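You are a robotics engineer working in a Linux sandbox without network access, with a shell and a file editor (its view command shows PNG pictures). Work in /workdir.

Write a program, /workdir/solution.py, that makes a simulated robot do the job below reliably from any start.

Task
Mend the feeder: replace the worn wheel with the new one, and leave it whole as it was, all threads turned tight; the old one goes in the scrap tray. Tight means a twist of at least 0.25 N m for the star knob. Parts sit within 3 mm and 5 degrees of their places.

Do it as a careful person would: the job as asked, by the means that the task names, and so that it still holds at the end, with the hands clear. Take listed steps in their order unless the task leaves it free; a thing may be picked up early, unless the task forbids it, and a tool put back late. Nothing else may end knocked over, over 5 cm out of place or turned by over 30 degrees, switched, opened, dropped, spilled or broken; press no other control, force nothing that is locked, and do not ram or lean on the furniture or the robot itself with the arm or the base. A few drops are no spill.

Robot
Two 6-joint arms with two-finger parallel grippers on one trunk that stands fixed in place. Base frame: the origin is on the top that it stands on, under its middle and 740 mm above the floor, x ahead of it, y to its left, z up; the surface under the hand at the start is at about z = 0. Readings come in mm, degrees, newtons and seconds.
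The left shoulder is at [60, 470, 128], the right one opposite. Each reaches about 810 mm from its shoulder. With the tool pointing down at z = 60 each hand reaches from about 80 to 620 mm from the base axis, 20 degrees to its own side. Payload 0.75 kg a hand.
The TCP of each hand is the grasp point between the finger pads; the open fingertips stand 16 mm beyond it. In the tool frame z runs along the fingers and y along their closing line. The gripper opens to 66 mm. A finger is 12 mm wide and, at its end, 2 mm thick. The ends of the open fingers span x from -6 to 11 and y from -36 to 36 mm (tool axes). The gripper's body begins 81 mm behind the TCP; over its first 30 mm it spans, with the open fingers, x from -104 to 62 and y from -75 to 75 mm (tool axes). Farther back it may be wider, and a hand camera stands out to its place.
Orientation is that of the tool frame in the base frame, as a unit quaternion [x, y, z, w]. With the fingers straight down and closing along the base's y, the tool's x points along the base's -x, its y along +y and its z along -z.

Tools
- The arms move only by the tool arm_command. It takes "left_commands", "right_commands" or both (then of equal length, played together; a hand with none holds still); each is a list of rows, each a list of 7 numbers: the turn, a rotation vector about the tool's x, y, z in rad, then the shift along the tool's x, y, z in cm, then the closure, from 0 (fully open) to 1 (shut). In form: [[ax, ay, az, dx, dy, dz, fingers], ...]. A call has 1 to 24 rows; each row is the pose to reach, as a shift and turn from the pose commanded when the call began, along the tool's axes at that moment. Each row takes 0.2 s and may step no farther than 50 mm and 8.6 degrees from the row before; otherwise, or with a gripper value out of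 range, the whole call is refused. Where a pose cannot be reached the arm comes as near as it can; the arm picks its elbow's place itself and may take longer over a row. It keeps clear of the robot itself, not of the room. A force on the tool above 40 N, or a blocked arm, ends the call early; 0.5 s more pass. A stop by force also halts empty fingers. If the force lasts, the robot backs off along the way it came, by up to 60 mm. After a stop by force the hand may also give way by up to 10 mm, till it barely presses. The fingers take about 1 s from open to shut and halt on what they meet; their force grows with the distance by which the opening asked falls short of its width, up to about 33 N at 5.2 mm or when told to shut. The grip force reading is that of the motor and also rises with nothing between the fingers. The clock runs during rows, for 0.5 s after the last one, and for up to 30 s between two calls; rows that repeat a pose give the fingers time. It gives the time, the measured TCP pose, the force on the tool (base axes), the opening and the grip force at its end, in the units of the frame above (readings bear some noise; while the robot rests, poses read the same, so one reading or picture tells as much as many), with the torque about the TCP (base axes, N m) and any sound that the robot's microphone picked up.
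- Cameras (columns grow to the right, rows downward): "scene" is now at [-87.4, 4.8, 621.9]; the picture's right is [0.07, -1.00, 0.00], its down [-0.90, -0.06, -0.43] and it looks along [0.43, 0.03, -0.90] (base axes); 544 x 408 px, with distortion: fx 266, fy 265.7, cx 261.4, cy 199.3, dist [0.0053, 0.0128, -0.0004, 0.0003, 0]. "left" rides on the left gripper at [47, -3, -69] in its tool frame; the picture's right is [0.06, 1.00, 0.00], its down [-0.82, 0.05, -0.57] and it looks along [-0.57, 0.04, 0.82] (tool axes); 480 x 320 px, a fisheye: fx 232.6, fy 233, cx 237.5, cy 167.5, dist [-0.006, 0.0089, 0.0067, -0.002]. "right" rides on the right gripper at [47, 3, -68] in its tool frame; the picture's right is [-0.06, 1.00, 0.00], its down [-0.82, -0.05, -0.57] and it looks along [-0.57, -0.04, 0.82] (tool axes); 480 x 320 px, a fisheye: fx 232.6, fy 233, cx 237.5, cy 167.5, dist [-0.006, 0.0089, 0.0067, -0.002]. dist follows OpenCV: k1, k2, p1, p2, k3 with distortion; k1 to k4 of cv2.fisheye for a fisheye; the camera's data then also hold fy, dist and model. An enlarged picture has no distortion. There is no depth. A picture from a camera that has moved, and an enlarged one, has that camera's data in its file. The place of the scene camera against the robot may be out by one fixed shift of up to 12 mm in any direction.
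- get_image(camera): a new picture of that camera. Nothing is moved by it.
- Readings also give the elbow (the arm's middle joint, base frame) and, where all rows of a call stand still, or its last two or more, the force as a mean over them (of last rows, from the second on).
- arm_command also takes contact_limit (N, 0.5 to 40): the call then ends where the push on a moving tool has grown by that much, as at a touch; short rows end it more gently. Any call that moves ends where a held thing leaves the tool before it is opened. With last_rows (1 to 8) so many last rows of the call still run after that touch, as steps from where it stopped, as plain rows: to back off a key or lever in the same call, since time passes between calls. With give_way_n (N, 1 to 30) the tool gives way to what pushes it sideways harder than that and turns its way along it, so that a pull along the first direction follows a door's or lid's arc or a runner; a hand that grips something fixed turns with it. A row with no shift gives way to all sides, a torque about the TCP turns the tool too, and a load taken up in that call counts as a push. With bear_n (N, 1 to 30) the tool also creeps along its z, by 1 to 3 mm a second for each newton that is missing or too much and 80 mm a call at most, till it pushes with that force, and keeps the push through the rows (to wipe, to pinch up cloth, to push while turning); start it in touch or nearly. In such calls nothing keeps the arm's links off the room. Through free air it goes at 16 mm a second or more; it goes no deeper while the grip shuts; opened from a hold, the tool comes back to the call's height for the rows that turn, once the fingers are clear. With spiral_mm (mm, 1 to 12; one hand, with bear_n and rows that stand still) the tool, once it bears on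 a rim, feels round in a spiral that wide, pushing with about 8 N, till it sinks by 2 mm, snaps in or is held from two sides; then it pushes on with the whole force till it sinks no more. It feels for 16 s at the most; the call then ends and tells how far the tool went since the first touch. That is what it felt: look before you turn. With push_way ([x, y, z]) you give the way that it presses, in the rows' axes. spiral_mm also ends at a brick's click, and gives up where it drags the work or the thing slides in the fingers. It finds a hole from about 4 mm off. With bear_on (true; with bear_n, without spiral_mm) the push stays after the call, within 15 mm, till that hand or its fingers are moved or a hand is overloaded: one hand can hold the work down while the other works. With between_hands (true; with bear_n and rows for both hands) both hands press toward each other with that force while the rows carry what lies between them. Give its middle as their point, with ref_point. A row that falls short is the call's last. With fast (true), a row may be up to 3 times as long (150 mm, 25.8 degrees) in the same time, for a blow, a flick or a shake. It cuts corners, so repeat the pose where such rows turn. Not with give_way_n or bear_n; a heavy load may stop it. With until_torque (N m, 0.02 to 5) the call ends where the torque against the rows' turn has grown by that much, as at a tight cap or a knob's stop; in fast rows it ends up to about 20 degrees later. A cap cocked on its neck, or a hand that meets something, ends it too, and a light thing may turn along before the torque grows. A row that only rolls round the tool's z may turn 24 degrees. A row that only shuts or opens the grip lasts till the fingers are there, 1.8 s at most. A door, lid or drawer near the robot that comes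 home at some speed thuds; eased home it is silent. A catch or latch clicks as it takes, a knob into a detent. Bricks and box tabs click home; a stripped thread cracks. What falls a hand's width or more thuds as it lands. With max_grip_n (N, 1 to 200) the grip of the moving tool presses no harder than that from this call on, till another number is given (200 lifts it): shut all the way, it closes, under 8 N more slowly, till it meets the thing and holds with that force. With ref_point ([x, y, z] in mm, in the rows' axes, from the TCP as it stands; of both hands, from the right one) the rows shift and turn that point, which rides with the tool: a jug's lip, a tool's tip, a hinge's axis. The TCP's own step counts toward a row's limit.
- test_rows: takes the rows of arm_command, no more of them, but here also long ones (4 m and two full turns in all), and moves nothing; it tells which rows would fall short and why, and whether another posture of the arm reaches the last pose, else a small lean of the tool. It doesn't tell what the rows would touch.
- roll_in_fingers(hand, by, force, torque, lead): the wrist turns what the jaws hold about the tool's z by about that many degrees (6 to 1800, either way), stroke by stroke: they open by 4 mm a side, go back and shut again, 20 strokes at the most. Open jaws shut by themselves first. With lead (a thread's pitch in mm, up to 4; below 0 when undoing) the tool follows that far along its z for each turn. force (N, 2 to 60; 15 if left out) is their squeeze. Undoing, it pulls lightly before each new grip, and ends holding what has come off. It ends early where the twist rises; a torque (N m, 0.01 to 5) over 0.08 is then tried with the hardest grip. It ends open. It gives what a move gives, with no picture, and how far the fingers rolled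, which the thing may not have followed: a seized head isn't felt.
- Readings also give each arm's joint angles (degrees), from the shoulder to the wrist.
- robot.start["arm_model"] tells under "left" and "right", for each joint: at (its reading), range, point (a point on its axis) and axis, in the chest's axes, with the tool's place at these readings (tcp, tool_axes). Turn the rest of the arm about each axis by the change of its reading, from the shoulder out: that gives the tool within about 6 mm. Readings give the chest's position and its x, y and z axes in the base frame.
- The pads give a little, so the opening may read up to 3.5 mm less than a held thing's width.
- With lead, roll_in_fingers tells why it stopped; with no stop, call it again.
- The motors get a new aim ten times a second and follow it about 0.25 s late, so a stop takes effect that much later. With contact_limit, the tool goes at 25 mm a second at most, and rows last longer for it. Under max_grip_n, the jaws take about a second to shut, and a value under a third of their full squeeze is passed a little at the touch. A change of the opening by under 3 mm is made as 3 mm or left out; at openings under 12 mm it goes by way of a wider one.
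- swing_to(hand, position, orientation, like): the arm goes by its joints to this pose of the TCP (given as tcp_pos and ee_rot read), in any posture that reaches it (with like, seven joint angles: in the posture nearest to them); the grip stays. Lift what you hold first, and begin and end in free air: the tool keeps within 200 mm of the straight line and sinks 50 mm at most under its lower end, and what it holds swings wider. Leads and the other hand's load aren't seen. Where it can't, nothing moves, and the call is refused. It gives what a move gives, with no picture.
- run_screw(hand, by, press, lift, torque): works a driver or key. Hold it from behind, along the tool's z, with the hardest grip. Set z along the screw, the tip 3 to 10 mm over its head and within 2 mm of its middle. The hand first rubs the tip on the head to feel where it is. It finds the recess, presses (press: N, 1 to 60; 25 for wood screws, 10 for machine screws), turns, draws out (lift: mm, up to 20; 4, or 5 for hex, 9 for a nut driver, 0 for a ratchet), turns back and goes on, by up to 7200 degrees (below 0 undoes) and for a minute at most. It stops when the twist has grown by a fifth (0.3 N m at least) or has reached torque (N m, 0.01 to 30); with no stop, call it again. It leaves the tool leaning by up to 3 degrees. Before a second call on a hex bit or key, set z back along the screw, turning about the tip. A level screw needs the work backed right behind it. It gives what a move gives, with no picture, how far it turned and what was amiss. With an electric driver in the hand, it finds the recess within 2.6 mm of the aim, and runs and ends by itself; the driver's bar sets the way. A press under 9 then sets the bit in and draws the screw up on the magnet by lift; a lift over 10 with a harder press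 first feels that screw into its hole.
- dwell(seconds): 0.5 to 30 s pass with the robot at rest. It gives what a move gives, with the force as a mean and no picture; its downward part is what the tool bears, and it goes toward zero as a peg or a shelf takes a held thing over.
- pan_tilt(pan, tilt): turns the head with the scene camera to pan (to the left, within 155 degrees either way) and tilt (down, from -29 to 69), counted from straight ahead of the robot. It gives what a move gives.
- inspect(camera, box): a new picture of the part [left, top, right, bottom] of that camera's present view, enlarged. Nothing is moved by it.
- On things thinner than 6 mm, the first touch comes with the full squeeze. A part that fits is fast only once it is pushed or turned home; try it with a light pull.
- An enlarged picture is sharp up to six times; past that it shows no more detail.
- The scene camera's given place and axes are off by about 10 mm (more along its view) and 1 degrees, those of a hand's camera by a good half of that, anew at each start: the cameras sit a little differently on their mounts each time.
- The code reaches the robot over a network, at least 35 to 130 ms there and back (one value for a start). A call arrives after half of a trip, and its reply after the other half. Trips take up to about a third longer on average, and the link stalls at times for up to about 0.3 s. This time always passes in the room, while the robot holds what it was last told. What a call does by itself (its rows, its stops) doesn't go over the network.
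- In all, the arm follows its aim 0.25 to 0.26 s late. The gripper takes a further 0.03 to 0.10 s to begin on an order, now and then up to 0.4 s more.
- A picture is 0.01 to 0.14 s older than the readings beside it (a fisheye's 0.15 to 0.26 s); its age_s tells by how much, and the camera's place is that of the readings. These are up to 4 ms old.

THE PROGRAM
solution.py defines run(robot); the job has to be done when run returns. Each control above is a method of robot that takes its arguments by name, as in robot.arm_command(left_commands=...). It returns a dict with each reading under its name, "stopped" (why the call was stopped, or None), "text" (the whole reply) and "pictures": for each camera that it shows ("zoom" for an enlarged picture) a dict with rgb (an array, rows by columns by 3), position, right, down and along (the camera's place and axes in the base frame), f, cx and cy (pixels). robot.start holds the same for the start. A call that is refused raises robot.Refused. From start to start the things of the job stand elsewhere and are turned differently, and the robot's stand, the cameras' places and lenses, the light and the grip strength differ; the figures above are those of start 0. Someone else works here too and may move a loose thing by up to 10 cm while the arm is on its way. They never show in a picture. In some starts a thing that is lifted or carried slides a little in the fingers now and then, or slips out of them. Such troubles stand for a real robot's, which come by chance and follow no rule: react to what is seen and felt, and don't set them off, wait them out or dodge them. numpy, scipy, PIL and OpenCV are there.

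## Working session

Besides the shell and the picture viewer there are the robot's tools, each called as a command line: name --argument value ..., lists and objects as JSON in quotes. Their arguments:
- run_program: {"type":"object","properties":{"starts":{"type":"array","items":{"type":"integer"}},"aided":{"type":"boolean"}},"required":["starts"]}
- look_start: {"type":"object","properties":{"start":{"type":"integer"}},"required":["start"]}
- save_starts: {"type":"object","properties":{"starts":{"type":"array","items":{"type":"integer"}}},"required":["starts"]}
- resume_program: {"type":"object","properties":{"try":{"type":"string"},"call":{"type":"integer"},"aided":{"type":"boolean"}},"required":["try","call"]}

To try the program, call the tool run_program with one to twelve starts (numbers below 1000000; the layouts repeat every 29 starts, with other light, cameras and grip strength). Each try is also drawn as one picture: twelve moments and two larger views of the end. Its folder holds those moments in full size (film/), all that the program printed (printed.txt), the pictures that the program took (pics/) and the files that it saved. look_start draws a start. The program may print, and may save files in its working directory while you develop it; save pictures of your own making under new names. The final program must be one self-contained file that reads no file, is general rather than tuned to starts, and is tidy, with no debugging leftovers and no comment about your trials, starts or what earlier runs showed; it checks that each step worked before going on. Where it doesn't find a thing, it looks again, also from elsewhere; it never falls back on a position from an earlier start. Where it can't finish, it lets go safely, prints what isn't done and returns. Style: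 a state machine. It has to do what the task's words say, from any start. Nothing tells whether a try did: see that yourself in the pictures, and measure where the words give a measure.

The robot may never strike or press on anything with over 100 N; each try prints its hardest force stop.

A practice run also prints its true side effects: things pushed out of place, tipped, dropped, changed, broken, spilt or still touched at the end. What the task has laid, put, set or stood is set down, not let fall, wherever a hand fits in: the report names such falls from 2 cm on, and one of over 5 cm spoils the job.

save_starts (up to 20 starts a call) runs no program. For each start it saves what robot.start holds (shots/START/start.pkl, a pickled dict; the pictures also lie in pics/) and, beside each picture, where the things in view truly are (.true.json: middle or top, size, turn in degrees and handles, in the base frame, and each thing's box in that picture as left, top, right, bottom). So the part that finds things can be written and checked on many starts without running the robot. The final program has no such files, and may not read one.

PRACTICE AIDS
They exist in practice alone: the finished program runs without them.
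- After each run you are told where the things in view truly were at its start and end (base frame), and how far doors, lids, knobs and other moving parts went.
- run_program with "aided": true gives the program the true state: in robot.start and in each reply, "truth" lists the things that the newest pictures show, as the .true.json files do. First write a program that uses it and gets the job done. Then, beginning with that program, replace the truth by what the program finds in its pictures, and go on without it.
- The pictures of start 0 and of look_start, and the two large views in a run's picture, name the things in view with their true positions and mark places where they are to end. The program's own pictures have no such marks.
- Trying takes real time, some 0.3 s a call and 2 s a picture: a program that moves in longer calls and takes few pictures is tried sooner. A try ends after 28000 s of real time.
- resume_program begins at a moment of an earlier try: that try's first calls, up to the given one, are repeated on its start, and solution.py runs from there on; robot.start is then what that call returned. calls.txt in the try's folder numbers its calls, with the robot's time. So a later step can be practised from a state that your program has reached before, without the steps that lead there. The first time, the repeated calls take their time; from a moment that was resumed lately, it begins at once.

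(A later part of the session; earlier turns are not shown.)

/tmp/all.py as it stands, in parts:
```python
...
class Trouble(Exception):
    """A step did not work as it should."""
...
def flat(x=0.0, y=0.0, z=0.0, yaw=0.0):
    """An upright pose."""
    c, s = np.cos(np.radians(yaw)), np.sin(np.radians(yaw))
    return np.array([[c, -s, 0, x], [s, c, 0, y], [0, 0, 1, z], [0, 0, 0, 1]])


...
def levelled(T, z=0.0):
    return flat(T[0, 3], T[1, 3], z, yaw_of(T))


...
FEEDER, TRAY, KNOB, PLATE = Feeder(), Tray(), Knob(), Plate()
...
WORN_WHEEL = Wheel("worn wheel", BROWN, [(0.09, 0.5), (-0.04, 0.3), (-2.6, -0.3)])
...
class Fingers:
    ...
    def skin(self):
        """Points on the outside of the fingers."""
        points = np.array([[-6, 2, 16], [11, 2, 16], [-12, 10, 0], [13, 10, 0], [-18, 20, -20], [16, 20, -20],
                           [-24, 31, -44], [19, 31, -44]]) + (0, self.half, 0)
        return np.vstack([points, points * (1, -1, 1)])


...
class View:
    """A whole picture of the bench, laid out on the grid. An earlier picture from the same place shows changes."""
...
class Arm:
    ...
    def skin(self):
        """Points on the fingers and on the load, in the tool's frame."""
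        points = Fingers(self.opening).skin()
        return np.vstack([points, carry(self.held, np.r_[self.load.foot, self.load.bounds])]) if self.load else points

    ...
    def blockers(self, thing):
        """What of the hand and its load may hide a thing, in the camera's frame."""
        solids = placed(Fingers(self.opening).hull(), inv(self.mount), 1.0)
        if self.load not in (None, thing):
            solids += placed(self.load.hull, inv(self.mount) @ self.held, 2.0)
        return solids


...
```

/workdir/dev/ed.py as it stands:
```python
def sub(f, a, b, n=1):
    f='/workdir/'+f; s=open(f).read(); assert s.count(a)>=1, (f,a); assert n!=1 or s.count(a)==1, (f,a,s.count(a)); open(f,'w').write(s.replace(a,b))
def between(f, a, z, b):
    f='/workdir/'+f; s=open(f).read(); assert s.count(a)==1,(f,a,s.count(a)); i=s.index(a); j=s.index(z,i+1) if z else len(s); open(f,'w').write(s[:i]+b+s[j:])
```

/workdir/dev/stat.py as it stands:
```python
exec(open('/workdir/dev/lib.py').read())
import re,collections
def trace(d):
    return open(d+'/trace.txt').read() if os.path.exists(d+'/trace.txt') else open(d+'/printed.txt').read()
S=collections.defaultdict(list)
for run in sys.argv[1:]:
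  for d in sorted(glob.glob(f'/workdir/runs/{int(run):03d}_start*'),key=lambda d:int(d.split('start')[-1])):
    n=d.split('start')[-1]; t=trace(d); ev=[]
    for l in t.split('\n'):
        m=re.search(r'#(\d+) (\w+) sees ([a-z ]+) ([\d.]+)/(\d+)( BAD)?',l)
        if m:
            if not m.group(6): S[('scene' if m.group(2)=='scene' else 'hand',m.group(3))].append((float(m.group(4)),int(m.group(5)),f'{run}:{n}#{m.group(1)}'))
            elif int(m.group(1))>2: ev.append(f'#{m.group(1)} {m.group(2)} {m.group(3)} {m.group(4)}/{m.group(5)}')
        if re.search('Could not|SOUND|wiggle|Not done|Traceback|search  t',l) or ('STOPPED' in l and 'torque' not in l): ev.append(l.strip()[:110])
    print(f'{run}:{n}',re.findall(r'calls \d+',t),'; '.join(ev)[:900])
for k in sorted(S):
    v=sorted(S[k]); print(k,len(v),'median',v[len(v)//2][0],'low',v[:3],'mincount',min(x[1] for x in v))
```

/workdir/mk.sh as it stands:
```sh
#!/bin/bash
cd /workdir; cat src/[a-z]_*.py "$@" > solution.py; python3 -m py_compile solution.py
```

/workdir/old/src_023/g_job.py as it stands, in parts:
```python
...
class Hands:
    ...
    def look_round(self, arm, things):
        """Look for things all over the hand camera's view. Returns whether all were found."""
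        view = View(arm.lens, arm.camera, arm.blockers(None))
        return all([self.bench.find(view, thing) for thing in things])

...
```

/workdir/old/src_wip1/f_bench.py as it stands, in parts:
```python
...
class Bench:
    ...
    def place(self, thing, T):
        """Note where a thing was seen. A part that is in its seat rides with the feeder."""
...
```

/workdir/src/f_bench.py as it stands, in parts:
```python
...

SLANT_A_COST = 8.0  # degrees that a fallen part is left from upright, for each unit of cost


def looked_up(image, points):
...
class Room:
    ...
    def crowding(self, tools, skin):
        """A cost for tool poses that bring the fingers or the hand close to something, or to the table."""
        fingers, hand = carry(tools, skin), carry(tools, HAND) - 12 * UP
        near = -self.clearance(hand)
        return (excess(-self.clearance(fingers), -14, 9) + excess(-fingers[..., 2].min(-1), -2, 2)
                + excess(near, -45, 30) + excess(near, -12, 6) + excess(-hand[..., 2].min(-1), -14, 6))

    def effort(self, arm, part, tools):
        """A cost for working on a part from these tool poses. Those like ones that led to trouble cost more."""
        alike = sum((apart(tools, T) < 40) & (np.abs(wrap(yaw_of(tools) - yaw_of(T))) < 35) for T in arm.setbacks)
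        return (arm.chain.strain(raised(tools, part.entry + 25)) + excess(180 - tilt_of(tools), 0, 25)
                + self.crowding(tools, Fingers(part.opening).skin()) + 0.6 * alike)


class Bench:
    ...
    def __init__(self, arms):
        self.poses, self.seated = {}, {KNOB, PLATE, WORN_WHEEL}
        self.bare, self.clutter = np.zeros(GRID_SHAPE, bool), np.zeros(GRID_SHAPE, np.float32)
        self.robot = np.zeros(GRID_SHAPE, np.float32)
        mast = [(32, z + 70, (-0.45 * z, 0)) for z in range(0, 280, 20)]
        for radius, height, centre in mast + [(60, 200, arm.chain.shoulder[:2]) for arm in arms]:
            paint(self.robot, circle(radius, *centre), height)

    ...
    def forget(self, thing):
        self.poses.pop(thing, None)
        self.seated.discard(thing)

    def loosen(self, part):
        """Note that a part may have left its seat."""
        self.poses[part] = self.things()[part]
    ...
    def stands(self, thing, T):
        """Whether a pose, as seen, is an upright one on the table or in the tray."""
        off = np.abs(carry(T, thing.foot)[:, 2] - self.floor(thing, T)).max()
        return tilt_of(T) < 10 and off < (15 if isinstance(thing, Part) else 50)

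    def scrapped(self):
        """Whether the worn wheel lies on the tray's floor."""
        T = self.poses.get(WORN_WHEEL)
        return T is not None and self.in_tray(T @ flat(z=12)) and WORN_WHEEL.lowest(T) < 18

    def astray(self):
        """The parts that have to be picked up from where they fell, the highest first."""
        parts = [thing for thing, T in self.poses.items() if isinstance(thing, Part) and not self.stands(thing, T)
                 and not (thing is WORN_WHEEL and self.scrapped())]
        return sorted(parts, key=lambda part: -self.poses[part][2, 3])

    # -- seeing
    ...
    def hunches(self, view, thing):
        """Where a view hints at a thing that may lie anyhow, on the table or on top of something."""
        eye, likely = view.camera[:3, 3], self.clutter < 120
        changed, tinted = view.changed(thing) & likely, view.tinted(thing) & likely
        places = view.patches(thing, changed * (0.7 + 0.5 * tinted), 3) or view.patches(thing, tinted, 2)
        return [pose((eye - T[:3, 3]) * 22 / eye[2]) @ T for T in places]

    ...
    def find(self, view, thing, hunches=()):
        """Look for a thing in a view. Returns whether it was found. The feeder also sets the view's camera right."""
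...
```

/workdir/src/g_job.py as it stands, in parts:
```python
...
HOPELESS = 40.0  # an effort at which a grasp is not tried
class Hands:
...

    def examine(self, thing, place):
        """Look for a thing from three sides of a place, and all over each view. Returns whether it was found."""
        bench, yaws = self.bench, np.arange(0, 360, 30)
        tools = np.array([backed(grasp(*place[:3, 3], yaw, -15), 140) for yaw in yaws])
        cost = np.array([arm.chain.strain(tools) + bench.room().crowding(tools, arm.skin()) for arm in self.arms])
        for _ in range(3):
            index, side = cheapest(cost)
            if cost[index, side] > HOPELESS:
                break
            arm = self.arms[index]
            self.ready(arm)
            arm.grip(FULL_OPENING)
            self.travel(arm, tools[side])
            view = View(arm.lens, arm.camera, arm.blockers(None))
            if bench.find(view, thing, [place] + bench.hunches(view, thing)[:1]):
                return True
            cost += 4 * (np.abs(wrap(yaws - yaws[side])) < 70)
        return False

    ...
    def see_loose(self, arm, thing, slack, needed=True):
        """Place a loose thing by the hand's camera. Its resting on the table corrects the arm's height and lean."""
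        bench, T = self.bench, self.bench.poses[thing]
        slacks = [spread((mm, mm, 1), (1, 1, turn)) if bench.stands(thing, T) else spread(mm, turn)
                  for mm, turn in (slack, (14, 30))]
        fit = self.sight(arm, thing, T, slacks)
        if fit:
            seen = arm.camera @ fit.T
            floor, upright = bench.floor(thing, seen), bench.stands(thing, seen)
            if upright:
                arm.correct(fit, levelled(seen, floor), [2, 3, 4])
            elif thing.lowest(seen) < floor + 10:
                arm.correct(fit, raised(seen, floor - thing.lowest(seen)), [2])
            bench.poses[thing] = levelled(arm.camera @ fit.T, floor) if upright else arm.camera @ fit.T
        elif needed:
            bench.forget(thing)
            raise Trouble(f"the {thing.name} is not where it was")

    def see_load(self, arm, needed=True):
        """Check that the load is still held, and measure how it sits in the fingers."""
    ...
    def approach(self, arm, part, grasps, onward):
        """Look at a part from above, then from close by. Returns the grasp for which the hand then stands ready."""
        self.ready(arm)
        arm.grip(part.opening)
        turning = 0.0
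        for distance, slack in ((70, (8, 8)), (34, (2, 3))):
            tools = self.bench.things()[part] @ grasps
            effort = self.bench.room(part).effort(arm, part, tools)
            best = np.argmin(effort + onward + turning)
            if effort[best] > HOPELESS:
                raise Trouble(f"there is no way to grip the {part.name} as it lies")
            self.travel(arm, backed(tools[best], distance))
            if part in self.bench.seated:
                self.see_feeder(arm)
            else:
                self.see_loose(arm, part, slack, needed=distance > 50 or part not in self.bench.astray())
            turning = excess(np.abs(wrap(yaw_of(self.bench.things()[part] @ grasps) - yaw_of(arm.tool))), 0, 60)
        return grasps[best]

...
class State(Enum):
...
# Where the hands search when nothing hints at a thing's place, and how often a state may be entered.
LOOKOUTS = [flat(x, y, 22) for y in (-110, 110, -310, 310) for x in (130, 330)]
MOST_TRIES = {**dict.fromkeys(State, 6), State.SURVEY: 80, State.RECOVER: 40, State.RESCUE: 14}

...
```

```bash
cd /workdir && grep "sees new wheel" runs/033_start7/trace.txt | awk -F'[][]' '$2>400' | cut -c1-110 | head -8; grep -B6 "trouble the star knob" runs/033_start7/trace.txt runs/033_start12/trace.txt | cut -c1-170 | grep "sees star\|trouble"; python3 - <<'E'
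exec(open('dev/ed.py').read())
sub('src/g_job.py','''            bench.forget(thing)
            raise Trouble(f"the {thing.name} is not where it was")
''','''            bench.forget(thing)
            self.look_round(arm, thing, levelled(T, HUNCH_HEIGHT))
            raise Trouble(f"the {thing.name} is not where it was")
''')
sub('src/g_job.py','''            view = View(arm.lens, arm.camera, arm.blockers(None))
            if bench.find(view, thing, [place] + bench.hunches(view, thing)[:1]):
                return True
''','''            if self.look_round(arm, thing, place):
                return True
''')
sub('src/g_job.py','''    def examine(self, thing, place):
        """Look for a thing from three sides of a place, and all over each view. Returns whether it was found."""
        bench, yaws = self.bench, np.arange(0, 360, 30)
''','''    def look_round(self, arm, thing, place):
        """Look for a thing at a place, lying anyhow, and all over the hand's view. Returns whether it was found."""
        view = View(arm.lens, arm.camera, arm.blockers(None))
        return self.bench.find(view, thing, [place] + self.bench.hunches(view, thing)[:1])

    def examine(self, thing, place):
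        """Look for a thing from three sides of a place. Returns whether it was found."""
        room, yaws = self.bench.room(), np.arange(0, 360, 30)
''')
sub('src/g_job.py','bench.room().crowding(tools, arm.skin()) for arm in self.arms])','room.crowding(tools, arm.skin()) for arm in self.arms])')
sub('src/g_job.py','LOOKOUTS = [flat(x, y, 22)','LOOKOUTS = [flat(x, y, HUNCH_HEIGHT)')
sub('src/f_bench.py','* 22 / eye[2])','* HUNCH_HEIGHT / eye[2])')
sub('src/f_bench.py','''for each unit of cost
''','''for each unit of cost
HUNCH_HEIGHT = 22.0  # where the search for a fallen part begins: between the table and the feeder's top
''')
sub('src/g_job.py','''            if effort[best] > HOPELESS:
''','''            if effort[best] > HOPELESS:
                self.bench.cornered.add(part)
''')
sub('src/f_bench.py','self.poses, self.seated = {}, {KNOB, PLATE, WORN_WHEEL}','self.poses, self.seated, self.cornered = {}, {KNOB, PLATE, WORN_WHEEL}, set()')
sub('src/f_bench.py','''        self.seated.discard(thing)

    def loosen''','''        self.seated.discard(thing)
        self.cornered.discard(thing)

    def loosen''')
between('src/f_bench.py','    def astray(self):','        return sorted(parts','''    def astray(self):
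        """The parts that lie tilted, on top of something or out of reach of the usual grasps, the highest first."""
        parts = [thing for thing, T in self.poses.items()
                 if isinstance(thing, Part) and (thing in self.cornered or not self.stands(thing, T))
                 and not (thing is WORN_WHEEL and self.scrapped())]
''')
sub('src/g_job.py','State.SURVEY: 80, State.RECOVER: 40, State.RESCUE: 14}','State.SURVEY: 80, State.RECOVER: 40, State.SEARCH: 9, State.RESCUE: 14}')
E
python3 dev/fake.py 1 | tail -2; awk 'length>120' src/*.py
```

```text
    [402] #93 right sees new wheel 1.00/158 off [-0.05 -0.22 -0.22 -0.08  0.06  0.02] sd [0.13 0.11 0.13 0.29 
    [417] #94 right sees new wheel 0.99/145 off [-0.49 -1.47  0.01 -0.02 -0.03 -0.14] sd [0.11 0.11 0.1  0.26 
    [426] #97 scene sees new wheel 0.74/106 off [-10.3   -1.63   6.61  -6.7   -1.98  22.28] sd [1.71 0.84 3.02
    [427] #98 scene sees new wheel 0.10/18 BAD off [-21.05 -19.    15.39 -38.   -23.01 -71.49] sd [7.47 6.38 8
    [428] #99 scene sees new wheel 0.10/18 BAD off [-5.04 -0.51 22.37 -2.47 -1.13 60.09] sd [10.41  7.02  8.81
    [470] #107 scene sees new wheel 0.76/109 off [-3.74  1.65  8.23 -5.87 -2.88  0.05] sd [1.63 0.74 2.89 1.14
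    [471] #108 scene sees new wheel 0.75/107 off [-11.17  -1.39   8.1   -6.71  -1.48  22.25] sd [1.79 0.86 3.1
    [472] #109 scene sees new wheel 0.04/10 BAD off [-10.34 -11.05  -0.1    0.21   0.47  38.68] sd [9.25 7.36 
runs/033_start7/trace.txt-    [383] #84 right sees star knob 0.98/133 off [-2.68  1.41  0.37 -0.01 -0.34 -0.42] sd [0.21 0.24 0.39 0.8  0.67 0.52] exp 10.2 0.1s
runs/033_start7/trace.txt-    [385] #85 right sees star knob 0.00/0 BAD off [ 0.05  0.5   0.07 -0.01  0.    0.  ] sd [ 6.74  3.71 12.15  4.94  4.96  4.95] exp 6.6 1.6s
runs/033_start7/trace.txt-    [386] #86 right sees star knob 0.00/0 BAD off [ 0.03  0.39 -0.13 -0.   -0.01 14.48] sd [ 6.2   3.91 12.11  4.96  4.94  4.93] exp 15.4 1.9s
runs/033_start7/trace.txt:trouble the star knob is not where it was
runs/033_start12/trace.txt-    [769] #191 right sees star knob 0.93/124 off [ 2.4   0.44 -2.84  0.47 -0.31 -0.1 ] sd [0.2  0.23 0.41 0.76 0.7  0.49] exp 11.4 0.2s
runs/033_start12/trace.txt-    [771] #192 right sees star knob 0.00/0 BAD off [-0.86  1.09  0.1  -0.02 -0.02 -0.03] sd [2.63 3.12 7.53 4.84 4.82 4.75] exp 8.0 1.8s
runs/033_start12/trace.txt-    [772] #193 right sees star knob 1.00/46 BAD off [53.79 12.18  1.11  0.73 -0.23  2.82] sd [0.31 0.33 1.54 1.79 0.94 1.03] exp 16.0 1.7s
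runs/033_start12/trace.txt:trouble the star knob is not where it was
calls 515 real 7s cpu 7s
RESULT 1 rows 1742 mast 59 qmin [  -3.  -34.   40.  -11.   38. -122.] qmax [ 87.  47. 134.  12. 107.  55.]
```

```bash
cd /workdir && ./mk.sh dev/hooks.py && cp -r src old/src_034
```

```text
(no output)
```

run_program --starts '[48,49,50,51,52,53,54,55,56,57,58,59]'

```text
start 48: the program ran to its end; ended at 834 s after 718 calls; force stops 0; side effects: none; picture: runs/034_start48/film.png
truly, at the start (base frame, mm): strap feeder middle [344.0, -48.0, 42.0], turned -98.0 degrees; new wheel middle [117.0, -198.0, 12.0], turned 3.0 degrees; bridge plate middle [344.0, -46.0, 73.0], turned -98.0 degrees; star knob middle [334.0, -115.0, 77.0], turned -98.0 degrees; worn wheel middle [348.0, -20.0, 46.0], turned -98.0 degrees; scrap tray top [243.0, 232.0, 4.0], turned -111.0 degrees; leaflet middle [552.0, -9.0, 133.0], turned -86.0 degrees; scrap tray middle [243.0, 232.0, 20.0], turned -111.0 degrees; supplies carton middle [590.0, -425.0, 65.0], turned -86.0 degrees
truly, at the end (base frame, mm): strap feeder middle [344.0, -48.0, 42.0], turned -98.0 degrees; new wheel middle [349.0, -20.0, 46.0], turned -9.0 degrees; bridge plate middle [344.0, -46.0, 73.0], turned -99.0 degrees; star knob middle [334.0, -115.0, 77.0], turned 9.0 degrees; worn wheel middle [244.0, 231.0, 16.0], turned 144.0 degrees; scrap tray top [243.0, 232.0, 4.0], turned -111.0 degrees; scrap tray middle [243.0, 232.0, 20.0], turned -111.0 degrees; supplies carton middle [590.0, -425.0, 65.0], turned -86.0 degrees; tape roll middle [600.0, 605.0, 24.0], turned 0.0 degrees
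The star knob is tight, with 0.46 N m.
The feeder is mended.
calls 718 real 1051s cpu 43s

start 49: the program ran to its end; ended at 775 s after 653 calls; force stops 0; side effects: none; picture: runs/034_start49/film.png
truly, at the start (base frame, mm): strap feeder middle [158.0, -161.0, 42.0], turned -176.0 degrees; new wheel middle [276.0, -356.0, 12.0], turned -38.0 degrees; bridge plate middle [160.0, -161.0, 73.0], turned -176.0 degrees; star knob middle [90.0, -166.0, 77.0], turned -176.0 degrees; worn wheel middle [186.0, -159.0, 46.0], turned -176.0 degrees; scrap tray top [264.0, 155.0, 4.0], turned -71.0 degrees; tape roll middle [600.0, 455.0, 24.0], turned 0.0 degrees; scrap tray middle [264.0, 155.0, 20.0], turned -71.0 degrees; leaflet middle [515.0, -132.0, 133.0], turned -84.0 degrees
truly, at the end (base frame, mm): strap feeder middle [158.0, -161.0, 42.0], turned -176.0 degrees; new wheel middle [276.0, -356.0, 12.0], turned -38.0 degrees; bridge plate middle [338.0, -210.0, 13.0], turned -100.0 degrees; star knob middle [174.0, -307.0, 10.0], turned -161.0 degrees; worn wheel middle [204.0, 363.0, 12.0], turned 160.0 degrees; scrap tray top [265.0, 154.0, 4.0], turned -71.0 degrees; scrap tray middle [265.0, 154.0, 20.0], turned -71.0 degrees; supplies carton middle [590.0, -575.0, 65.0], turned -86.0 degrees; tape roll middle [600.0, 455.0, 24.0], turned 0.0 degrees
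 ground where it was to stand.
Could not free the hands: the worn wheel found no ground where it was to stand.
Could not free the hands: the worn wheel found no ground where it was to stand.
Could not free the hands: the worn wheel found no ground where it was to stand.
Could not free the hands: the worn wheel found no ground where it was to stand.
Could not free the hands: the worn wheel found no ground where it was to stand.
Could not free the hands: the worn wheel found no ground where it was to stand.
Could not free the hands: the worn wheel found no ground where it was to stand.
Could not free the hands: the worn wheel found no ground where it was to stand.
Could not free the hands: the worn wheel found no ground where it was to stand.
Could not free the hands: the worn wheel found no ground where it was to stand.
Could not free the hands: the worn wheel found no ground where it was to stand.
Could not free the hands: the worn wheel found no ground where it was to stand.
Could not free the hands: the worn wheel found no ground where it was to stand.
Could not free the hands: the worn wheel found no ground where it was to stand.
Could not free the hands: the worn wheel found no ground where it was to stand.
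Could not free the hands: the worn wheel found no ground where it was to stand.
Could not free the hands: the worn wheel found no ground where it was to stand.
Could not free the hands: the worn wheel found no ground where it was to stand.
Could not free the hands: the worn wheel found no ground where it was to stand.
Could not free the hands: the worn wheel found no ground where it was to stand.
Could not free the hands: the worn wheel found no ground where it was to stand.
Could not free the hands: the worn wheel found no ground where it was to stand.
Could not free the hands: the worn wheel found no ground where it was to stand.
Could not free the hands: the worn wheel found no ground where it was to stand.
Could not free the hands: the worn wheel found no ground where it was to stand.
Could not free the hands: the worn wheel found no ground where it was to stand.
Could not free the hands: the worn wheel found no ground where it was to stand.
Could not free the hands: the worn wheel found no ground where it was to stand.
Could not free the hands: the worn wheel found no ground where it was to stand.
Not done: search with the hand cameras; put the worn wheel in the scrap tray; fit the new wheel; put the bridge plate ba
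calls 653 real 928s cpu 41s

start 50: the program ran to its end; ended at 823 s after 705 calls; force stops 0; side effects: none; picture: runs/034_start50/film.png
truly, at the start (base frame, mm): strap feeder middle [261.0, -45.0, 42.0], turned -103.0 degrees; new wheel middle [108.0, -159.0, 12.0], turned 144.0 degrees; bridge plate middle [261.0, -43.0, 73.0], turned -103.0 degrees; star knob middle [246.0, -111.0, 77.0], turned -103.0 degrees; worn wheel middle [267.0, -18.0, 46.0], turned -103.0 degrees; scrap tray top [232.0, 188.0, 4.0], turned -115.0 degrees; leaflet middle [486.0, -52.0, 133.0], turned -82.0 degrees; scrap tray middle [232.0, 188.0, 20.0], turned -115.0 degrees; supplies carton middle [540.0, -575.0, 65.0], turned -86.0 degrees
truly, at the end (base frame, mm): strap feeder middle [261.0, -45.0, 42.0], turned -103.0 degrees; new wheel middle [267.0, -18.0, 46.0], turned 169.0 degrees; bridge plate middle [261.0, -44.0, 73.0], turned -103.0 degrees; star knob middle [246.0, -111.0, 77.0], turned 74.0 degrees; worn wheel middle [234.0, 188.0, 16.0], turned -10.0 degrees; scrap tray top [232.0, 188.0, 4.0], turned -115.0 degrees; scrap tray middle [232.0, 188.0, 20.0], turned -115.0 degrees; supplies carton middle [540.0, -575.0, 65.0], turned -86.0 degrees; tape roll middle [550.0, 455.0, 24.0], turned 0.0 degrees
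Could not put the bridge plate back: the bridge plate is not where it was.
The star knob is tight, with 0.46 N m.
The feeder is mended.
calls 705 real 1067s cpu 52s

start 51: the program ran to its end; ended at 890 s after 797 calls; force stops 0; side effects: none; picture: runs/034_start51/film.png
truly, at the start (base frame, mm): strap feeder middle [213.0, -57.0, 42.0], turned -102.0 degrees; new wheel middle [199.0, -257.0, 12.0], turned 134.0 degrees; bridge plate middle [214.0, -55.0, 73.0], turned -102.0 degrees; star knob middle [200.0, -123.0, 77.0], turned -102.0 degrees; worn wheel middle [219.0, -29.0, 46.0], turned -102.0 degrees; scrap tray top [142.0, 187.0, 4.0], turned -76.0 degrees; leaflet middle [461.0, -189.0, 133.0], turned -82.0 degrees; supplies carton middle [540.0, -575.0, 65.0], turned -86.0 degrees; scrap tray middle [142.0, 187.0, 20.0], turned -76.0 degrees
truly, at the end (base frame, mm): strap feeder middle [213.0, -57.0, 42.0], turned -102.0 degrees; new wheel middle [219.0, -29.0, 46.0], turned 168.0 degrees; bridge plate middle [214.0, -54.0, 73.0], turned -101.0 degrees; star knob middle [200.0, -123.0, 77.0], turned -75.0 degrees; worn wheel middle [141.0, 187.0, 16.0], turned -108.0 degrees; scrap tray top [142.0, 187.0, 4.0], turned -76.0 degrees; scrap tray middle [142.0, 187.0, 20.0], turned -76.0 degrees; supplies carton middle [540.0, -575.0, 65.0], turned -86.0 degrees; tape roll middle [550.0, 455.0, 24.0], turned 0.0 degrees; leaflet middle [461.0, -189.0, 133.0], turned -82.0 degrees
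Could not take the bridge plate off: stopped in row 10 (right hand): the held thing left the tool; the commanded pose is
Could not pick up a fallen part: stopped in row 1 (right hand): the held thing left the tool; the commanded pose is now 
The star knob is tight, with 0.50 N m.
The feeder is mended.
calls 797 real 1112s cpu 74s

start 52: the program ran to its end; ended at 936 s after 815 calls; force stops 0; side effects: none; picture: runs/034_start52/film.png
truly, at the start (base frame, mm): strap feeder middle [285.0, 10.0, 42.0], turned -50.0 degrees; new wheel middle [126.0, -103.0, 12.0], turned -2.0 degrees; bridge plate middle [284.0, 11.0, 73.0], turned -50.0 degrees; star knob middle [328.0, -42.0, 77.0], turned -50.0 degrees; worn wheel middle [267.0, 31.0, 46.0], turned -50.0 degrees; scrap tray top [231.0, 269.0, 4.0], turned -88.0 degrees; scrap tray middle [231.0, 269.0, 20.0], turned -88.0 degrees; leaflet middle [534.0, 13.0, 133.0], turned -84.0 degrees; tape roll middle [600.0, 505.0, 24.0], turned 0.0 degrees
truly, at the end (base frame, mm): strap feeder middle [285.0, 9.0, 42.0], turned -51.0 degrees; new wheel middle [267.0, 30.0, 46.0], turned 39.0 degrees; bridge plate middle [284.0, 10.0, 73.0], turned -51.0 degrees; star knob middle [328.0, -43.0, 77.0], turned -86.0 degrees; worn wheel middle [231.0, 270.0, 16.0], turned 2.0 degrees; scrap tray top [231.0, 269.0, 4.0], turned -88.0 degrees; scrap tray middle [231.0, 269.0, 20.0], turned -88.0 degrees; supplies carton middle [590.0, -525.0, 65.0], turned -86.0 degrees; tape roll middle [600.0, 505.0, 24.0], turned 0.0 degrees
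Could not take the bridge plate off: stopped in row 2 (left hand): the held thing left the tool; the commanded pose is n
Could not put the bridge plate back: the bridge plate is not where it was.
The star knob is tight, with 0.50 N m.
The feeder is mended.
calls 815 real 1167s cpu 53s

start 53: the program ran to its end; ended at 853 s after 738 calls; force stops 0; side effects: none; picture: runs/034_start53/film.png
truly, at the start (base frame, mm): strap feeder middle [193.0, -33.0, 42.0], turned -100.0 degrees; new wheel middle [259.0, -213.0, 12.0], turned -26.0 degrees; bridge plate middle [193.0, -31.0, 73.0], turned -100.0 degrees; star knob middle [181.0, -100.0, 77.0], turned -100.0 degrees; worn wheel middle [198.0, -5.0, 46.0], turned -100.0 degrees; scrap tray top [204.0, 267.0, 4.0], turned -86.0 degrees; leaflet middle [465.0, -118.0, 133.0], turned -76.0 degrees; scrap tray middle [204.0, 267.0, 20.0], turned -86.0 degrees
truly, at the end (base frame, mm): strap feeder middle [193.0, -33.0, 42.0], turned -100.0 degrees; new wheel middle [198.0, -5.0, 46.0], turned -8.0 degrees; bridge plate middle [193.0, -30.0, 73.0], turned -100.0 degrees; star knob middle [181.0, -100.0, 77.0], turned 86.0 degrees; worn wheel middle [203.0, 267.0, 16.0], turned -27.0 degrees; scrap tray top [204.0, 267.0, 4.0], turned -86.0 degrees; scrap tray middle [204.0, 267.0, 20.0], turned -86.0 degrees; supplies carton middle [590.0, -525.0, 65.0], turned -86.0 degrees; tape roll middle [600.0, 505.0, 24.0], turned 0.0 degrees; leaflet middle [465.0, -118.0, 133.0], turned -76.0 degrees
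The star knob is tight, with 0.50 N m.
The feeder is mended.
calls 738 real 1069s cpu 41s

start 54: the program ran to its end; ended at 858 s after 726 calls; force stops 0; side effects: none; picture: runs/034_start54/film.png
truly, at the start (base frame, mm): strap feeder middle [263.0, -31.0, 42.0], turned -120.0 degrees; new wheel middle [241.0, -298.0, 12.0], turned -160.0 degrees; bridge plate middle [264.0, -29.0, 73.0], turned -120.0 degrees; star knob middle [229.0, -90.0, 77.0], turned -120.0 degrees; worn wheel middle [278.0, -7.0, 46.0], turned -120.0 degrees; scrap tray top [254.0, 247.0, 4.0], turned -115.0 degrees; scrap tray middle [254.0, 247.0, 20.0], turned -115.0 degrees; leaflet middle [561.0, 15.0, 133.0], turned -88.0 degrees
truly, at the end (base frame, mm): strap feeder middle [263.0, -31.0, 42.0], turned -121.0 degrees; new wheel middle [277.0, -6.0, 46.0], turned -121.0 degrees; bridge plate middle [264.0, -29.0, 73.0], turned -120.0 degrees; star knob middle [229.0, -90.0, 77.0], turned -15.0 degrees; worn wheel middle [253.0, 248.0, 16.0], turned 140.0 degrees; scrap tray top [254.0, 247.0, 4.0], turned -115.0 degrees; scrap tray middle [254.0, 247.0, 20.0], turned -115.0 degrees; supplies carton middle [590.0, -475.0, 65.0], turned -86.0 degrees; tape roll middle [600.0, 555.0, 24.0], turned 0.0 degrees
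The star knob is tight, with 0.49 N m.
The feeder is mended.
calls 726 real 1090s cpu 38s

start 55: the program ran to its end; ended at 801 s after 693 calls; force stops 0; side effects: none; picture: runs/034_start55/film.png
truly, at the start (base frame, mm): strap feeder middle [149.0, -79.0, 42.0], turned -108.0 degrees; new wheel middle [348.0, 38.0, 12.0], turned -100.0 degrees; bridge plate middle [150.0, -77.0, 73.0], turned -108.0 degrees; star knob middle [128.0, -144.0, 77.0], turned -108.0 degrees; worn wheel middle [158.0, -52.0, 46.0], turned -108.0 degrees; scrap tray top [220.0, 257.0, 4.0], turned -80.0 degrees; leaflet middle [516.0, 71.0, 133.0], turned -95.0 degrees; scrap tray middle [220.0, 257.0, 20.0], turned -80.0 degrees
truly, at the end (base frame, mm): strap feeder middle [149.0, -79.0, 42.0], turned -108.0 degrees; new wheel middle [158.0, -52.0, 46.0], turned -17.0 degrees; bridge plate middle [149.0, -76.0, 73.0], turned -108.0 degrees; star knob middle [128.0, -144.0, 77.0], turned -73.0 degrees; worn wheel middle [220.0, 257.0, 16.0], turned -50.0 degrees; scrap tray top [220.0, 257.0, 4.0], turned -80.0 degrees; scrap tray middle [220.0, 257.0, 20.0], turned -80.0 degrees; supplies carton middle [590.0, -525.0, 65.0], turned -86.0 degrees; tape roll middle [600.0, 505.0, 24.0], turned 0.0 degrees
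The star knob is tight, with 0.45 N m.
The feeder is mended.
calls 693 real 1026s cpu 47s

start 56: the program ran to its end; ended at 853 s after 735 calls; force stops 0; side effects: none; picture: runs/034_start56/film.png
truly, at the start (base frame, mm): strap feeder middle [196.0, -36.0, 42.0], turned -100.0 degrees; new wheel middle [203.0, -249.0, 12.0], turned 85.0 degrees; bridge plate middle [196.0, -34.0, 73.0], turned -100.0 degrees; star knob middle [184.0, -103.0, 77.0], turned -100.0 degrees; worn wheel middle [201.0, -8.0, 46.0], turned -100.0 degrees; scrap tray top [252.0, 225.0, 4.0], turned -85.0 degrees; leaflet middle [518.0, 25.0, 133.0], turned -82.0 degrees; scrap tray middle [252.0, 225.0, 20.0], turned -85.0 degrees
truly, at the end (base frame, mm): strap feeder middle [196.0, -36.0, 42.0], turned -100.0 degrees; new wheel middle [201.0, -8.0, 46.0], turned 170.0 degrees; bridge plate middle [196.0, -33.0, 73.0], turned -100.0 degrees; star knob middle [184.0, -103.0, 77.0], turned -4.0 degrees; worn wheel middle [252.0, 223.0, 16.0], turned -55.0 degrees; scrap tray top [252.0, 225.0, 4.0], turned -85.0 degrees; scrap tray middle [252.0, 225.0, 20.0], turned -85.0 degrees; supplies carton middle [590.0, -575.0, 65.0], turned -86.0 degrees; tape roll middle [600.0, 455.0, 24.0], turned 0.0 degrees
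The star knob is tight, with 0.47 N m.
The feeder is mended.
calls 735 real 1092s cpu 41s

start 57: the program ran to its end; ended at 849 s after 757 calls; force stops 0; side effects: none; picture: runs/034_start57/film.png
truly, at the start (base frame, mm): strap feeder middle [303.0, -67.0, 42.0], turned -76.0 degrees; new wheel middle [86.0, 50.0, 12.0], turned -101.0 degrees; bridge plate middle [302.0, -65.0, 73.0], turned -76.0 degrees; star knob middle [319.0, -133.0, 77.0], turned -76.0 degrees; worn wheel middle [296.0, -39.0, 46.0], turned -76.0 degrees; scrap tray top [237.0, 302.0, 4.0], turned -83.0 degrees; leaflet middle [514.0, 38.0, 133.0], turned -91.0 degrees; scrap tray middle [237.0, 302.0, 20.0], turned -83.0 degrees
truly, at the end (base frame, mm): strap feeder middle [303.0, -66.0, 42.0], turned -76.0 degrees; new wheel middle [296.0, -40.0, 46.0], turned 14.0 degrees; bridge plate middle [303.0, -64.0, 73.0], turned -76.0 degrees; star knob middle [319.0, -132.0, 77.0], turned -122.0 degrees; worn wheel middle [238.0, 301.0, 16.0], turned -23.0 degrees; scrap tray top [237.0, 301.0, 4.0], turned -83.0 degrees; scrap tray middle [237.0, 301.0, 20.0], turned -83.0 degrees; supplies carton middle [540.0, -475.0, 65.0], turned -86.0 degrees; tape roll middle [550.0, 555.0, 24.0], turned 0.0 degrees
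The star knob is tight, with 0.47 N m.
The feeder is mended.
calls 757 real 1087s cpu 48s

start 58: the program ran to its end; ended at 839 s after 758 calls; force stops 0; side effects: none; picture: runs/034_start58/film.png
truly, at the start (base frame, mm): strap feeder middle [180.0, -6.0, 42.0], turned -97.0 degrees; new wheel middle [267.0, -178.0, 12.0], turned -40.0 degrees; bridge plate middle [181.0, -4.0, 73.0], turned -97.0 degrees; star knob middle [172.0, -74.0, 77.0], turned -97.0 degrees; worn wheel middle [184.0, 22.0, 46.0], turned -97.0 degrees; scrap tray top [174.0, 264.0, 4.0], turned -91.0 degrees; leaflet middle [478.0, 13.0, 133.0], turned -100.0 degrees; scrap tray middle [174.0, 264.0, 20.0], turned -91.0 degrees; supplies carton middle [540.0, -475.0, 65.0], turned -86.0 degrees
truly, at the end (base frame, mm): strap feeder middle [180.0, -6.0, 42.0], turned -97.0 degrees; new wheel middle [183.0, 21.0, 46.0], turned 83.0 degrees; bridge plate middle [180.0, -5.0, 73.0], turned -97.0 degrees; star knob middle [172.0, -74.0, 77.0], turned -63.0 degrees; worn wheel middle [174.0, 265.0, 16.0], turned -91.0 degrees; scrap tray top [174.0, 264.0, 4.0], turned -91.0 degrees; scrap tray middle [174.0, 264.0, 20.0], turned -91.0 degrees; supplies carton middle [540.0, -475.0, 65.0], turned -86.0 degrees; tape roll middle [550.0, 555.0, 24.0], turned 0.0 degrees
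Could not put the bridge plate back: stopped in row 8 (left hand): the held thing left the tool; the commanded pose is n
Could not put the bridge plate back: the bridge plate is not where it was.
The star knob is tight, with 0.48 N m.
The feeder is mended.
calls 758 real 1066s cpu 54s

start 59: the program ran to its end; ended at 843 s after 706 calls; force stops 0; side effects: none; picture: runs/034_start59/film.png
truly, at the start (base frame, mm): strap feeder middle [346.0, -7.0, 42.0], turned -85.0 degrees; new wheel middle [237.0, -209.0, 12.0], turned -149.0 degrees; bridge plate middle [346.0, -5.0, 73.0], turned -85.0 degrees; star knob middle [353.0, -75.0, 77.0], turned -85.0 degrees; worn wheel middle [344.0, 21.0, 46.0], turned -85.0 degrees; scrap tray top [147.0, 194.0, 4.0], turned -83.0 degrees; leaflet middle [578.0, -40.0, 133.0], turned -91.0 degrees; scrap tray middle [147.0, 194.0, 20.0], turned -83.0 degrees
truly, at the end (base frame, mm): strap feeder middle [346.0, -7.0, 42.0], turned -85.0 degrees; new wheel middle [344.0, 21.0, 46.0], turned -175.0 degrees; bridge plate middle [346.0, -4.0, 73.0], turned -85.0 degrees; star knob middle [353.0, -75.0, 77.0], turned -133.0 degrees; worn wheel middle [149.0, 195.0, 16.0], turned 7.0 degrees; scrap tray top [147.0, 195.0, 4.0], turned -83.0 degrees; scrap tray middle [147.0, 195.0, 20.0], turned -83.0 degrees; supplies carton middle [590.0, -525.0, 65.0], turned -86.0 degrees; tape roll middle [600.0, 505.0, 24.0], turned 0.0 degrees
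The star knob is tight, with 0.46 N m.
The feeder is mended.
calls 706 real 1057s cpu 47s
```

```bash
cd /workdir; python3 dev/stat.py 34 | cut -c1-220
```

```text
34:48 ['calls 718'] 
34:49 ['calls 653'] Could not put the worn wheel in the scrap tray: the worn wheel found no ground where it was to stand.; Could not free the hands: the worn wheel found no ground where it was to stand.; Could not free t
34:50 ['calls 705'] #88 right bridge plate 0.62/113; #89 right bridge plate 0.62/120; Could not put the bridge plate back: the bridge plate is not where it was.
34:51 ['calls 797'] [281] STOPPED stopped in row 10 (right hand): the held thing left the tool; the commanded pose is now the meas; Could not take the bridge plate off: stopped in row 10 (right hand): the held thing left
34:52 ['calls 815'] [271] STOPPED stopped in row 2 (left hand): the held thing left the tool; the commanded pose is now the measur; Could not take the bridge plate off: stopped in row 2 (left hand): the held thing left t
34:53 ['calls 738'] [419] wiggle 0.6 [ 202.4    -6.15   76.81 -100.88] F [-1.  -2.5  7.1]; [421] wiggle 1.0 [ 202.12   -5.66   69.92 -100.63] F [1.1 1.7 2.9]; [425] wiggle 1.5 [ 202.16   -5.65   61.17 -100.42] F [-0.4  3
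34:54 ['calls 726'] 
34:55 ['calls 693'] 
34:56 ['calls 735'] 
34:57 ['calls 757'] 
34:58 ['calls 758'] [427] STOPPED stopped in row 8 (left hand): the held thing left the tool; the commanded pose is now the measur; Could not put the bridge plate back: stopped in row 8 (left hand): the held thing left t
34:59 ['calls 706'] 
('hand', 'bridge plate') 121 median 0.99 low [(0.69, 128, '34:51#61'), (0.8, 109, '34:57#93'), (0.84, 97, '34:52#109')] mincount 81
('hand', 'feeder') 219 median 0.95 low [(0.8, 225, '34:55#78'), (0.81, 227, '34:55#60'), (0.82, 110, '34:51#9')] mincount 110
('hand', 'new wheel') 66 median 0.99 low [(0.91, 134, '34:56#76'), (0.92, 134, '34:55#75'), (0.93, 135, '34:55#77')] mincount 131
('hand', 'scrap tray') 12 median 0.98 low [(0.94, 117, '34:49#67'), (0.98, 120, '34:48#63'), (0.98, 123, '34:51#89')] mincount 111
('hand', 'star knob') 843 median 0.84 low [(0.61, 78, '34:49#10'), (0.63, 83, '34:49#12'), (0.65, 91, '34:50#10')] mincount 78
('hand', 'worn wheel') 80 median 0.98 low [(0.86, 124, '34:57#67'), (0.88, 123, '34:49#68'), (0.92, 130, '34:48#64')] mincount 123
('scene', 'bridge plate') 41 median 1.0 low [(0.71, 57, '34:51#55'), (0.93, 216, '34:52#54'), (0.97, 221, '34:48#57')] mincount 57
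('scene', 'feeder') 87 median 0.94 low [(0.87, 191, '34:59#0'), (0.87, 193, '34:59#145'), (0.87, 228, '34:48#45')] mincount 191
('scene', 'new wheel') 50 median 1.0 low [(0.96, 153, '34:48#4'), (0.97, 154, '34:48#47'), (0.97, 155, '34:48#56')] mincount 153
('scene', 'scrap tray') 87 median 0.94 low [(0.85, 173, '34:49#3'), (0.86, 175, '34:49#45'), (0.87, 177, '34:49#54')] mincount 173
('scene', 'star knob') 76 median 0.96 low [(0.9, 127, '34:50#1'), (0.9, 127, '34:53#1'), (0.91, 130, '34:51#1')] mincount 127
('scene', 'worn wheel') 48 median 0.93 low [(0.9, 133, '34:50#93'), (0.9, 133, '34:52#102'), (0.9, 133, '34:52#116')] mincount 133
```

```bash
cd /workdir && awk '/scrap_wheel/{p=1} p' runs/034_start49/trace.txt | cut -c1-200 | head -42; echo; grep -B7 -A16 "#88 right" runs/034_start50/trace.txt | cut -c1-170 | grep -v "find [fs]\|sees [fs]"; grep -B4 -A8 "\[419\] wiggle" runs/034_start53/trace.txt | cut -c1-190
```

```text
== [279] scrap_wheel  t=389s
   [281] travel right [ 177.36 -147.31  124.7  -175.49] miss [ 1.22  0.69  0.96  0.01 -0.   -0.28] lean 0 q [-5. 68. 64.] J7 65 stretch 390 gap 65.9
    [282] #58 right sees feeder 0.94/229 off [-0.93 -0.65 -0.85 -0.25  0.62  0.02] sd [0.11 0.08 0.15 0.13 0.12 0.06] exp 4.0 0.2s
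   [283] travel right [ 177.36 -147.31   88.7  -175.49] miss [-0.02 -1.63 -1.   -0.16  0.07  0.08] lean 0 q [-4. 62. 64.] J7 66 stretch 377 gap 65.9
    [284] #59 right sees feeder 0.85/175 off [ 0.18 -0.04 -0.16 -0.05  0.22 -0.04] sd [0.14 0.09 0.16 0.27 0.12 0.09] exp 1.2 0.2s
   [287] settle right [-0.34  1.1   0.46  0.18  0.07  0.13] F [-2.9 -5.  -1.1]
   [292] slide right left 0.5 push 8 [ 0.3  -0.36 -0.45  0.01 -0.03 -0.09] F [0.3 0.7 3.7] drag [6.6 5.8 6.3] [3.5 2.  3.7]
   [292] settle right [ 0.3  -0.36 -0.45  0.01 -0.03 -0.09] F [0.3 0.7 3.7]
   [305] slide right left -0.0 push 16 [-0.64 -0.56 -0.01 -0.11  0.1   0.14] F [ 0.8 -0.2 -6.4] drag [6.9 7.1 6.4] [3.5 2.  3.7]
    [306] #60 right sees worn wheel 0.98/142 off [-0.13  0.07  0.11  0.04 -0.   -0.1 ] sd [0.12 0.11 0.11 0.33 0.26 0.97] exp 2.0 0.1s
   [306] see_load [  3.12  -0.08 -20.89  -0.04   0.01   0.  ] -0.1 gap 51.1
   [306] spot_for worn wheel [ 136.    8.    0. -140.] left tilt 0 lean 0
   [307] travel right [ 138.43    9.96   42.89 -139.9 ] miss [ 1.29  1.48 -0.17  0.04  0.01  0.08] lean 0 q [-4. 67. 39.] J7 41 stretch 495 gap 51.1
    [308] #61 right sees worn wheel 0.98/142 off [-0.01 -0.    0.    0.03 -0.    0.02] sd [0.12 0.12 0.12 0.32 0.28 0.92] exp 2.0 0.1s
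   [308] see_load [  3.13  -0.08 -20.89  -0.06   0.02   0.  ] -0.1 gap 51.1
   [317] slide right left 13.3 push 5 [ -0.39  -1.52 -13.28  -0.43   0.31  -0.26] F [-0.5  2.3  7.5] drag [6.9 7.1 6.4] [1.5 0.1 3.7]
    [321] #62 right sees worn wheel 1.00/158 off [-0.27  0.32 -2.13  0.08 -0.26  0.23] sd [0.13 0.13 0.16 0.37 0.36 0.91] exp 5.6 0.1s
   [323] travel right [ 240.  -479.4  230.   180. ] miss [ 0.25 -1.43  0.74 -0.09 -0.27  0.1 ] lean 0 q [-3. 91. -6.] J7 -3 stretch 350 gap 61.9
   [324] travel left [338. 408. 100. 180.] miss [ 1.1  -0.7   0.8   0.23 -0.   -0.23] lean 0 q [ 0. 63. 12.] J7 -12 stretch 331 gap 65.9
    #63 fingers 1.00/127 [ 49.32  -6.67 -68.03]
   [327] travel left [138.67   8.27  91.   145.5 ] miss [ 0.27 -1.33 -0.2  -0.08  0.14  0.05] lean 0 q [-0. 74. 46.] J7 -46 stretch 495 gap 65.9
    [328] #64 left sees worn wheel 1.00/160 off [17.31  5.72 -4.19  2.97  2.42  0.07] sd [0.16 0.12 0.23 0.37 0.35 1.07] exp 22.1 0.2s
   [329] travel left [167.23   0.02  55.   145.09] miss [ 2.57 -2.86  1.36 -0.4  -0.09 -0.17] lean 0 q [ 2. 73. 42.] J7 -43 stretch 497 gap 65.9
    [330] #65 left sees worn wheel 0.99/156 off [ 0.15 -0.35  0.42 -0.15  0.23  0.04] sd [0.14 0.12 0.16 0.36 0.34 0.97] exp 17.0 0.1s
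   [336] settle left [-0.23  0.69  0.04  0.22  0.08  0.26] F [ 1.5 -5.6 -4.4]
   [341] slide left left 0.1 push 8 [ 0.34  0.39 -0.05 -0.05 -0.11  0.12] F [ 0.4 -1.3  4. ] drag [6.] [2. 4. 4.]
   [341] settle left [ 0.34  0.39 -0.05 -0.05 -0.11  0.12] F [ 0.4 -1.3  4. ]
   [346] slide left left -1.2 push 16 [-0.12  1.02 -1.18  0.17  0.2   0.09] F [-1.3  0.5 -6.2] drag [3.8 5.  6.2] [2. 4. 4.]
    [347] #66 left sees worn wheel 0.96/141 off [ 0.9  -0.65  2.19 -0.09 -0.26  0.26] sd [0.14 0.11 0.13 0.31 0.28 0.94] exp 2.0 0.1s
   [347] see_load [  1.89   0.03 -18.81  -0.07   0.26  -0.  ] 75.3 gap 50.8
   [348] travel left [251.27 165.8  102.8  169.44] miss [ 0.3   0.79  1.75 -0.12 -0.21  0.18] lean 0 q [ 2. 70. 46.] J7 -47 stretch 400 gap 50.8
    [349] #67 left sees scrap tray 0.94/117 off [ 25.87  -4.28 -10.61   3.48   1.44   0.04] sd [0.28 0.18 1.43 1.76 0.59 0.1 ] exp 18.7 0.4s
   [350] travel left [280.05 150.    44.8  168.98] miss [-0.21  0.41 -0.73  0.24  0.25  0.  ] lean 0 q [ 2. 61. 43.] J7 -44 stretch 401 gap 50.8
    [351] #68 left sees worn wheel 0.88/123 off [ 0.04  0.03  0.    0.07 -0.1  -0.04] sd [0.19 0.13 0.16 0.36 0.31 0.95] exp 2.0 0.1s
   [351] see_load [  1.85  -0.01 -18.81  -0.16   0.35  -0.  ] 75.2 gap 50.8
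   [356] slide left left 27.3 push 5 [ -1.     0.95 -27.33   0.5    0.21  -0.17] F [ 2.2 -1.3 13.3] drag [3.8 5.  6.2] [4.  2.1 5.4]
Could not put the worn wheel in the scrap tray: the worn wheel found no ground where it was to stand.
== [357] recover  t=486s
   [357] spot_for worn wheel [ 424.  248.    0. -140.] None tilt 0 lean 0
   [358] travel left [425.63 246.9   40.8  144.78] miss [ 0.83 -0.41 -0.04 -0.11 -0.2  -0.16] lean 1 q [ 1. 65. -4.] J7 4 stretch 442 gap 50.8
    [359] #69 left sees worn wheel 0.95/138 off [ 0.05 -0.07  0.07 -0.59 -0.74  0.2 ] sd [0.12 0.12 0.12 0.31 0.27 0.93] exp 2.0 0.1s
   [359] see_load [  1.77   0.02 -18.74  -0.1    1.3   -0.  ] 75.4 gap 50.8

   [402] find bridge plate True [  87.7  -263.71    0.    -20.06] tilt 0
== [403] fit_plate  t=575s
   [405] travel right [  84.5  -259.35   98.5  -110.06] miss [ 0.73 -0.23 -0.1   0.09 -0.27  0.41] lean 0 q [ 1. 66. 16.] J7 14 stretch 267 gap 35.1
    [406] #87 right sees bridge plate 1.00/238 off [-1.24  1.02  0.39 -0.26  0.22  0.06] sd [0.08 0.11 0.21 0.5  0.25 0.07] exp 9.6 0.3s
   [407] travel right [  83.64 -258.04   62.5  -109.99] miss [-0.03 -0.67 -1.02 -0.32 -0.03  0.18] lean 0 q [ 1. 57. 15.] J7 14 stretch 247 gap 35.1
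    [408] #88 right sees bridge plate 0.62/113 BAD off [   3.69  -31.82    6.28 -165.88   61.51    2.34] sd [0.17 0.11 0.47 2.78 1.22 0.15] exp 5.4 1.6s
    [409] #89 right sees bridge plate 0.62/120 BAD off [   3.76  -31.66    6.91 -166.18   62.03    0.08] sd [0.19 0.12 0.59 3.21 1.32 0.1 ] exp 14.9 3.7s
   [410] hunches bridge plate [ 120. -306.   22.  162.] [ 359. -127.   22.  102.]
    [411] #90 right sees bridge plate 0.98/189 off [  1.81  -1.98   0.18  -0.13   0.01 177.  ] sd [0.1  0.08 0.19 0.39 0.26 0.06] exp 10.0 0.7s
   [411] find bridge plate True [ 133.91 -310.      0.    -21.  ] tilt 0
Could not put the bridge plate back: the bridge plate is not where it was.
== [411] recover  t=596s
== [414] survey  t=598s
   [415] travel right [ 240.1 -479.3  230.   180. ] miss [ 1.71 -0.17  0.99  0.2   0.01 -0.16] lean 0 q [ 1. 95. -5.] J7 -3 stretch 351 gap 47.0
    [419] #93 scene sees worn wheel 0.90/133 off [ 0.01 -0.01 -0.01  0.27 -0.41 -0.26] sd [1.25 0.73 1.96 0.56 0.69 1.47] exp 10.0 0.1s
   [419] find worn wheel True [243.09 195.05   4.   -10.1 ] tilt 0
    [420] #94 scene sees bridge plate 0.99/228 off [ 0.25 -1.57  1.34  0.82 -0.12 -0.05] sd [0.73 1.15 2.08 0.58 0.35 0.17] exp 10.0 0.2s
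   [420] find bridge plate True [ 134.62 -312.28    0.    -21.04] tilt 0
    [402] #80 right sees new wheel 0.99/144 off [-0.   -0.    0.    0.    0.01 -0.  ] sd [0.11 0.13 0.14 0.26 0.31 0.93] exp 2.0 0.1s
   [402] see_load [  3.04  -0.02 -20.9    0.28  -0.02  -0.  ] 90.1 gap 51.1
   [410] settle right [-0.82  0.67  0.79  0.12  0.27 -0.05] F [ -3.7 -13.1  -1.6]
   [418] slide right left 27.4 push 9 [  0.08  -0.45 -27.39  -0.22   0.05   0.02] F [ 1.1  6.7 12.1] drag [6.4 6.8 7.4] [2.6 2.9 3.2]
   [419] wiggle 0.6 [ 202.4    -6.15   76.81 -100.88] F [-1.  -2.5  7.1]
   [420] slide right left 27.3 push 9 [  0.28  -0.34 -27.25  -0.33  -0.19   0.1 ] F [ 0.9  3.1 13.8] drag [6.4 6.8 7.4] [2.6 2.9 3.2]
   [421] wiggle 1.0 [ 202.12   -5.66   69.92 -100.63] F [1.1 1.7 2.9]
   [424] slide right left 20.1 push 9 [  0.42  -0.67 -20.09  -0.37   0.09  -0.13] F [ 0.1  5.1 13.3] drag [6.4 6.8 7.4] [2.6 2.9 3.2]
   [425] wiggle 1.5 [ 202.16   -5.65   61.17 -100.42] F [-0.4  3.5  1.9]
   [432] slide right left 6.6 push 9 [ 0.19 -0.51 -6.57 -0.22 -0.03 -0.14] F [-3.6 -7.7 14.4] drag [6.4 6.8 7.4] [3.2 5.2 7.3]
    [436] #81 right sees feeder 0.96/250 off [0.31 0.38 0.11 0.08 0.03 0.07] sd [0.09 0.08 0.12 0.09 0.1  0.06] exp 1.7 0.1s
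    [437] #82 right sees new wheel 0.96/133 off [-0.02  0.19  0.02  0.12  0.02  2.41] sd [0.13 0.16 0.2  0.35 0.38 1.09] exp 1.0 0.1s
== [437] survey  t=587s
```

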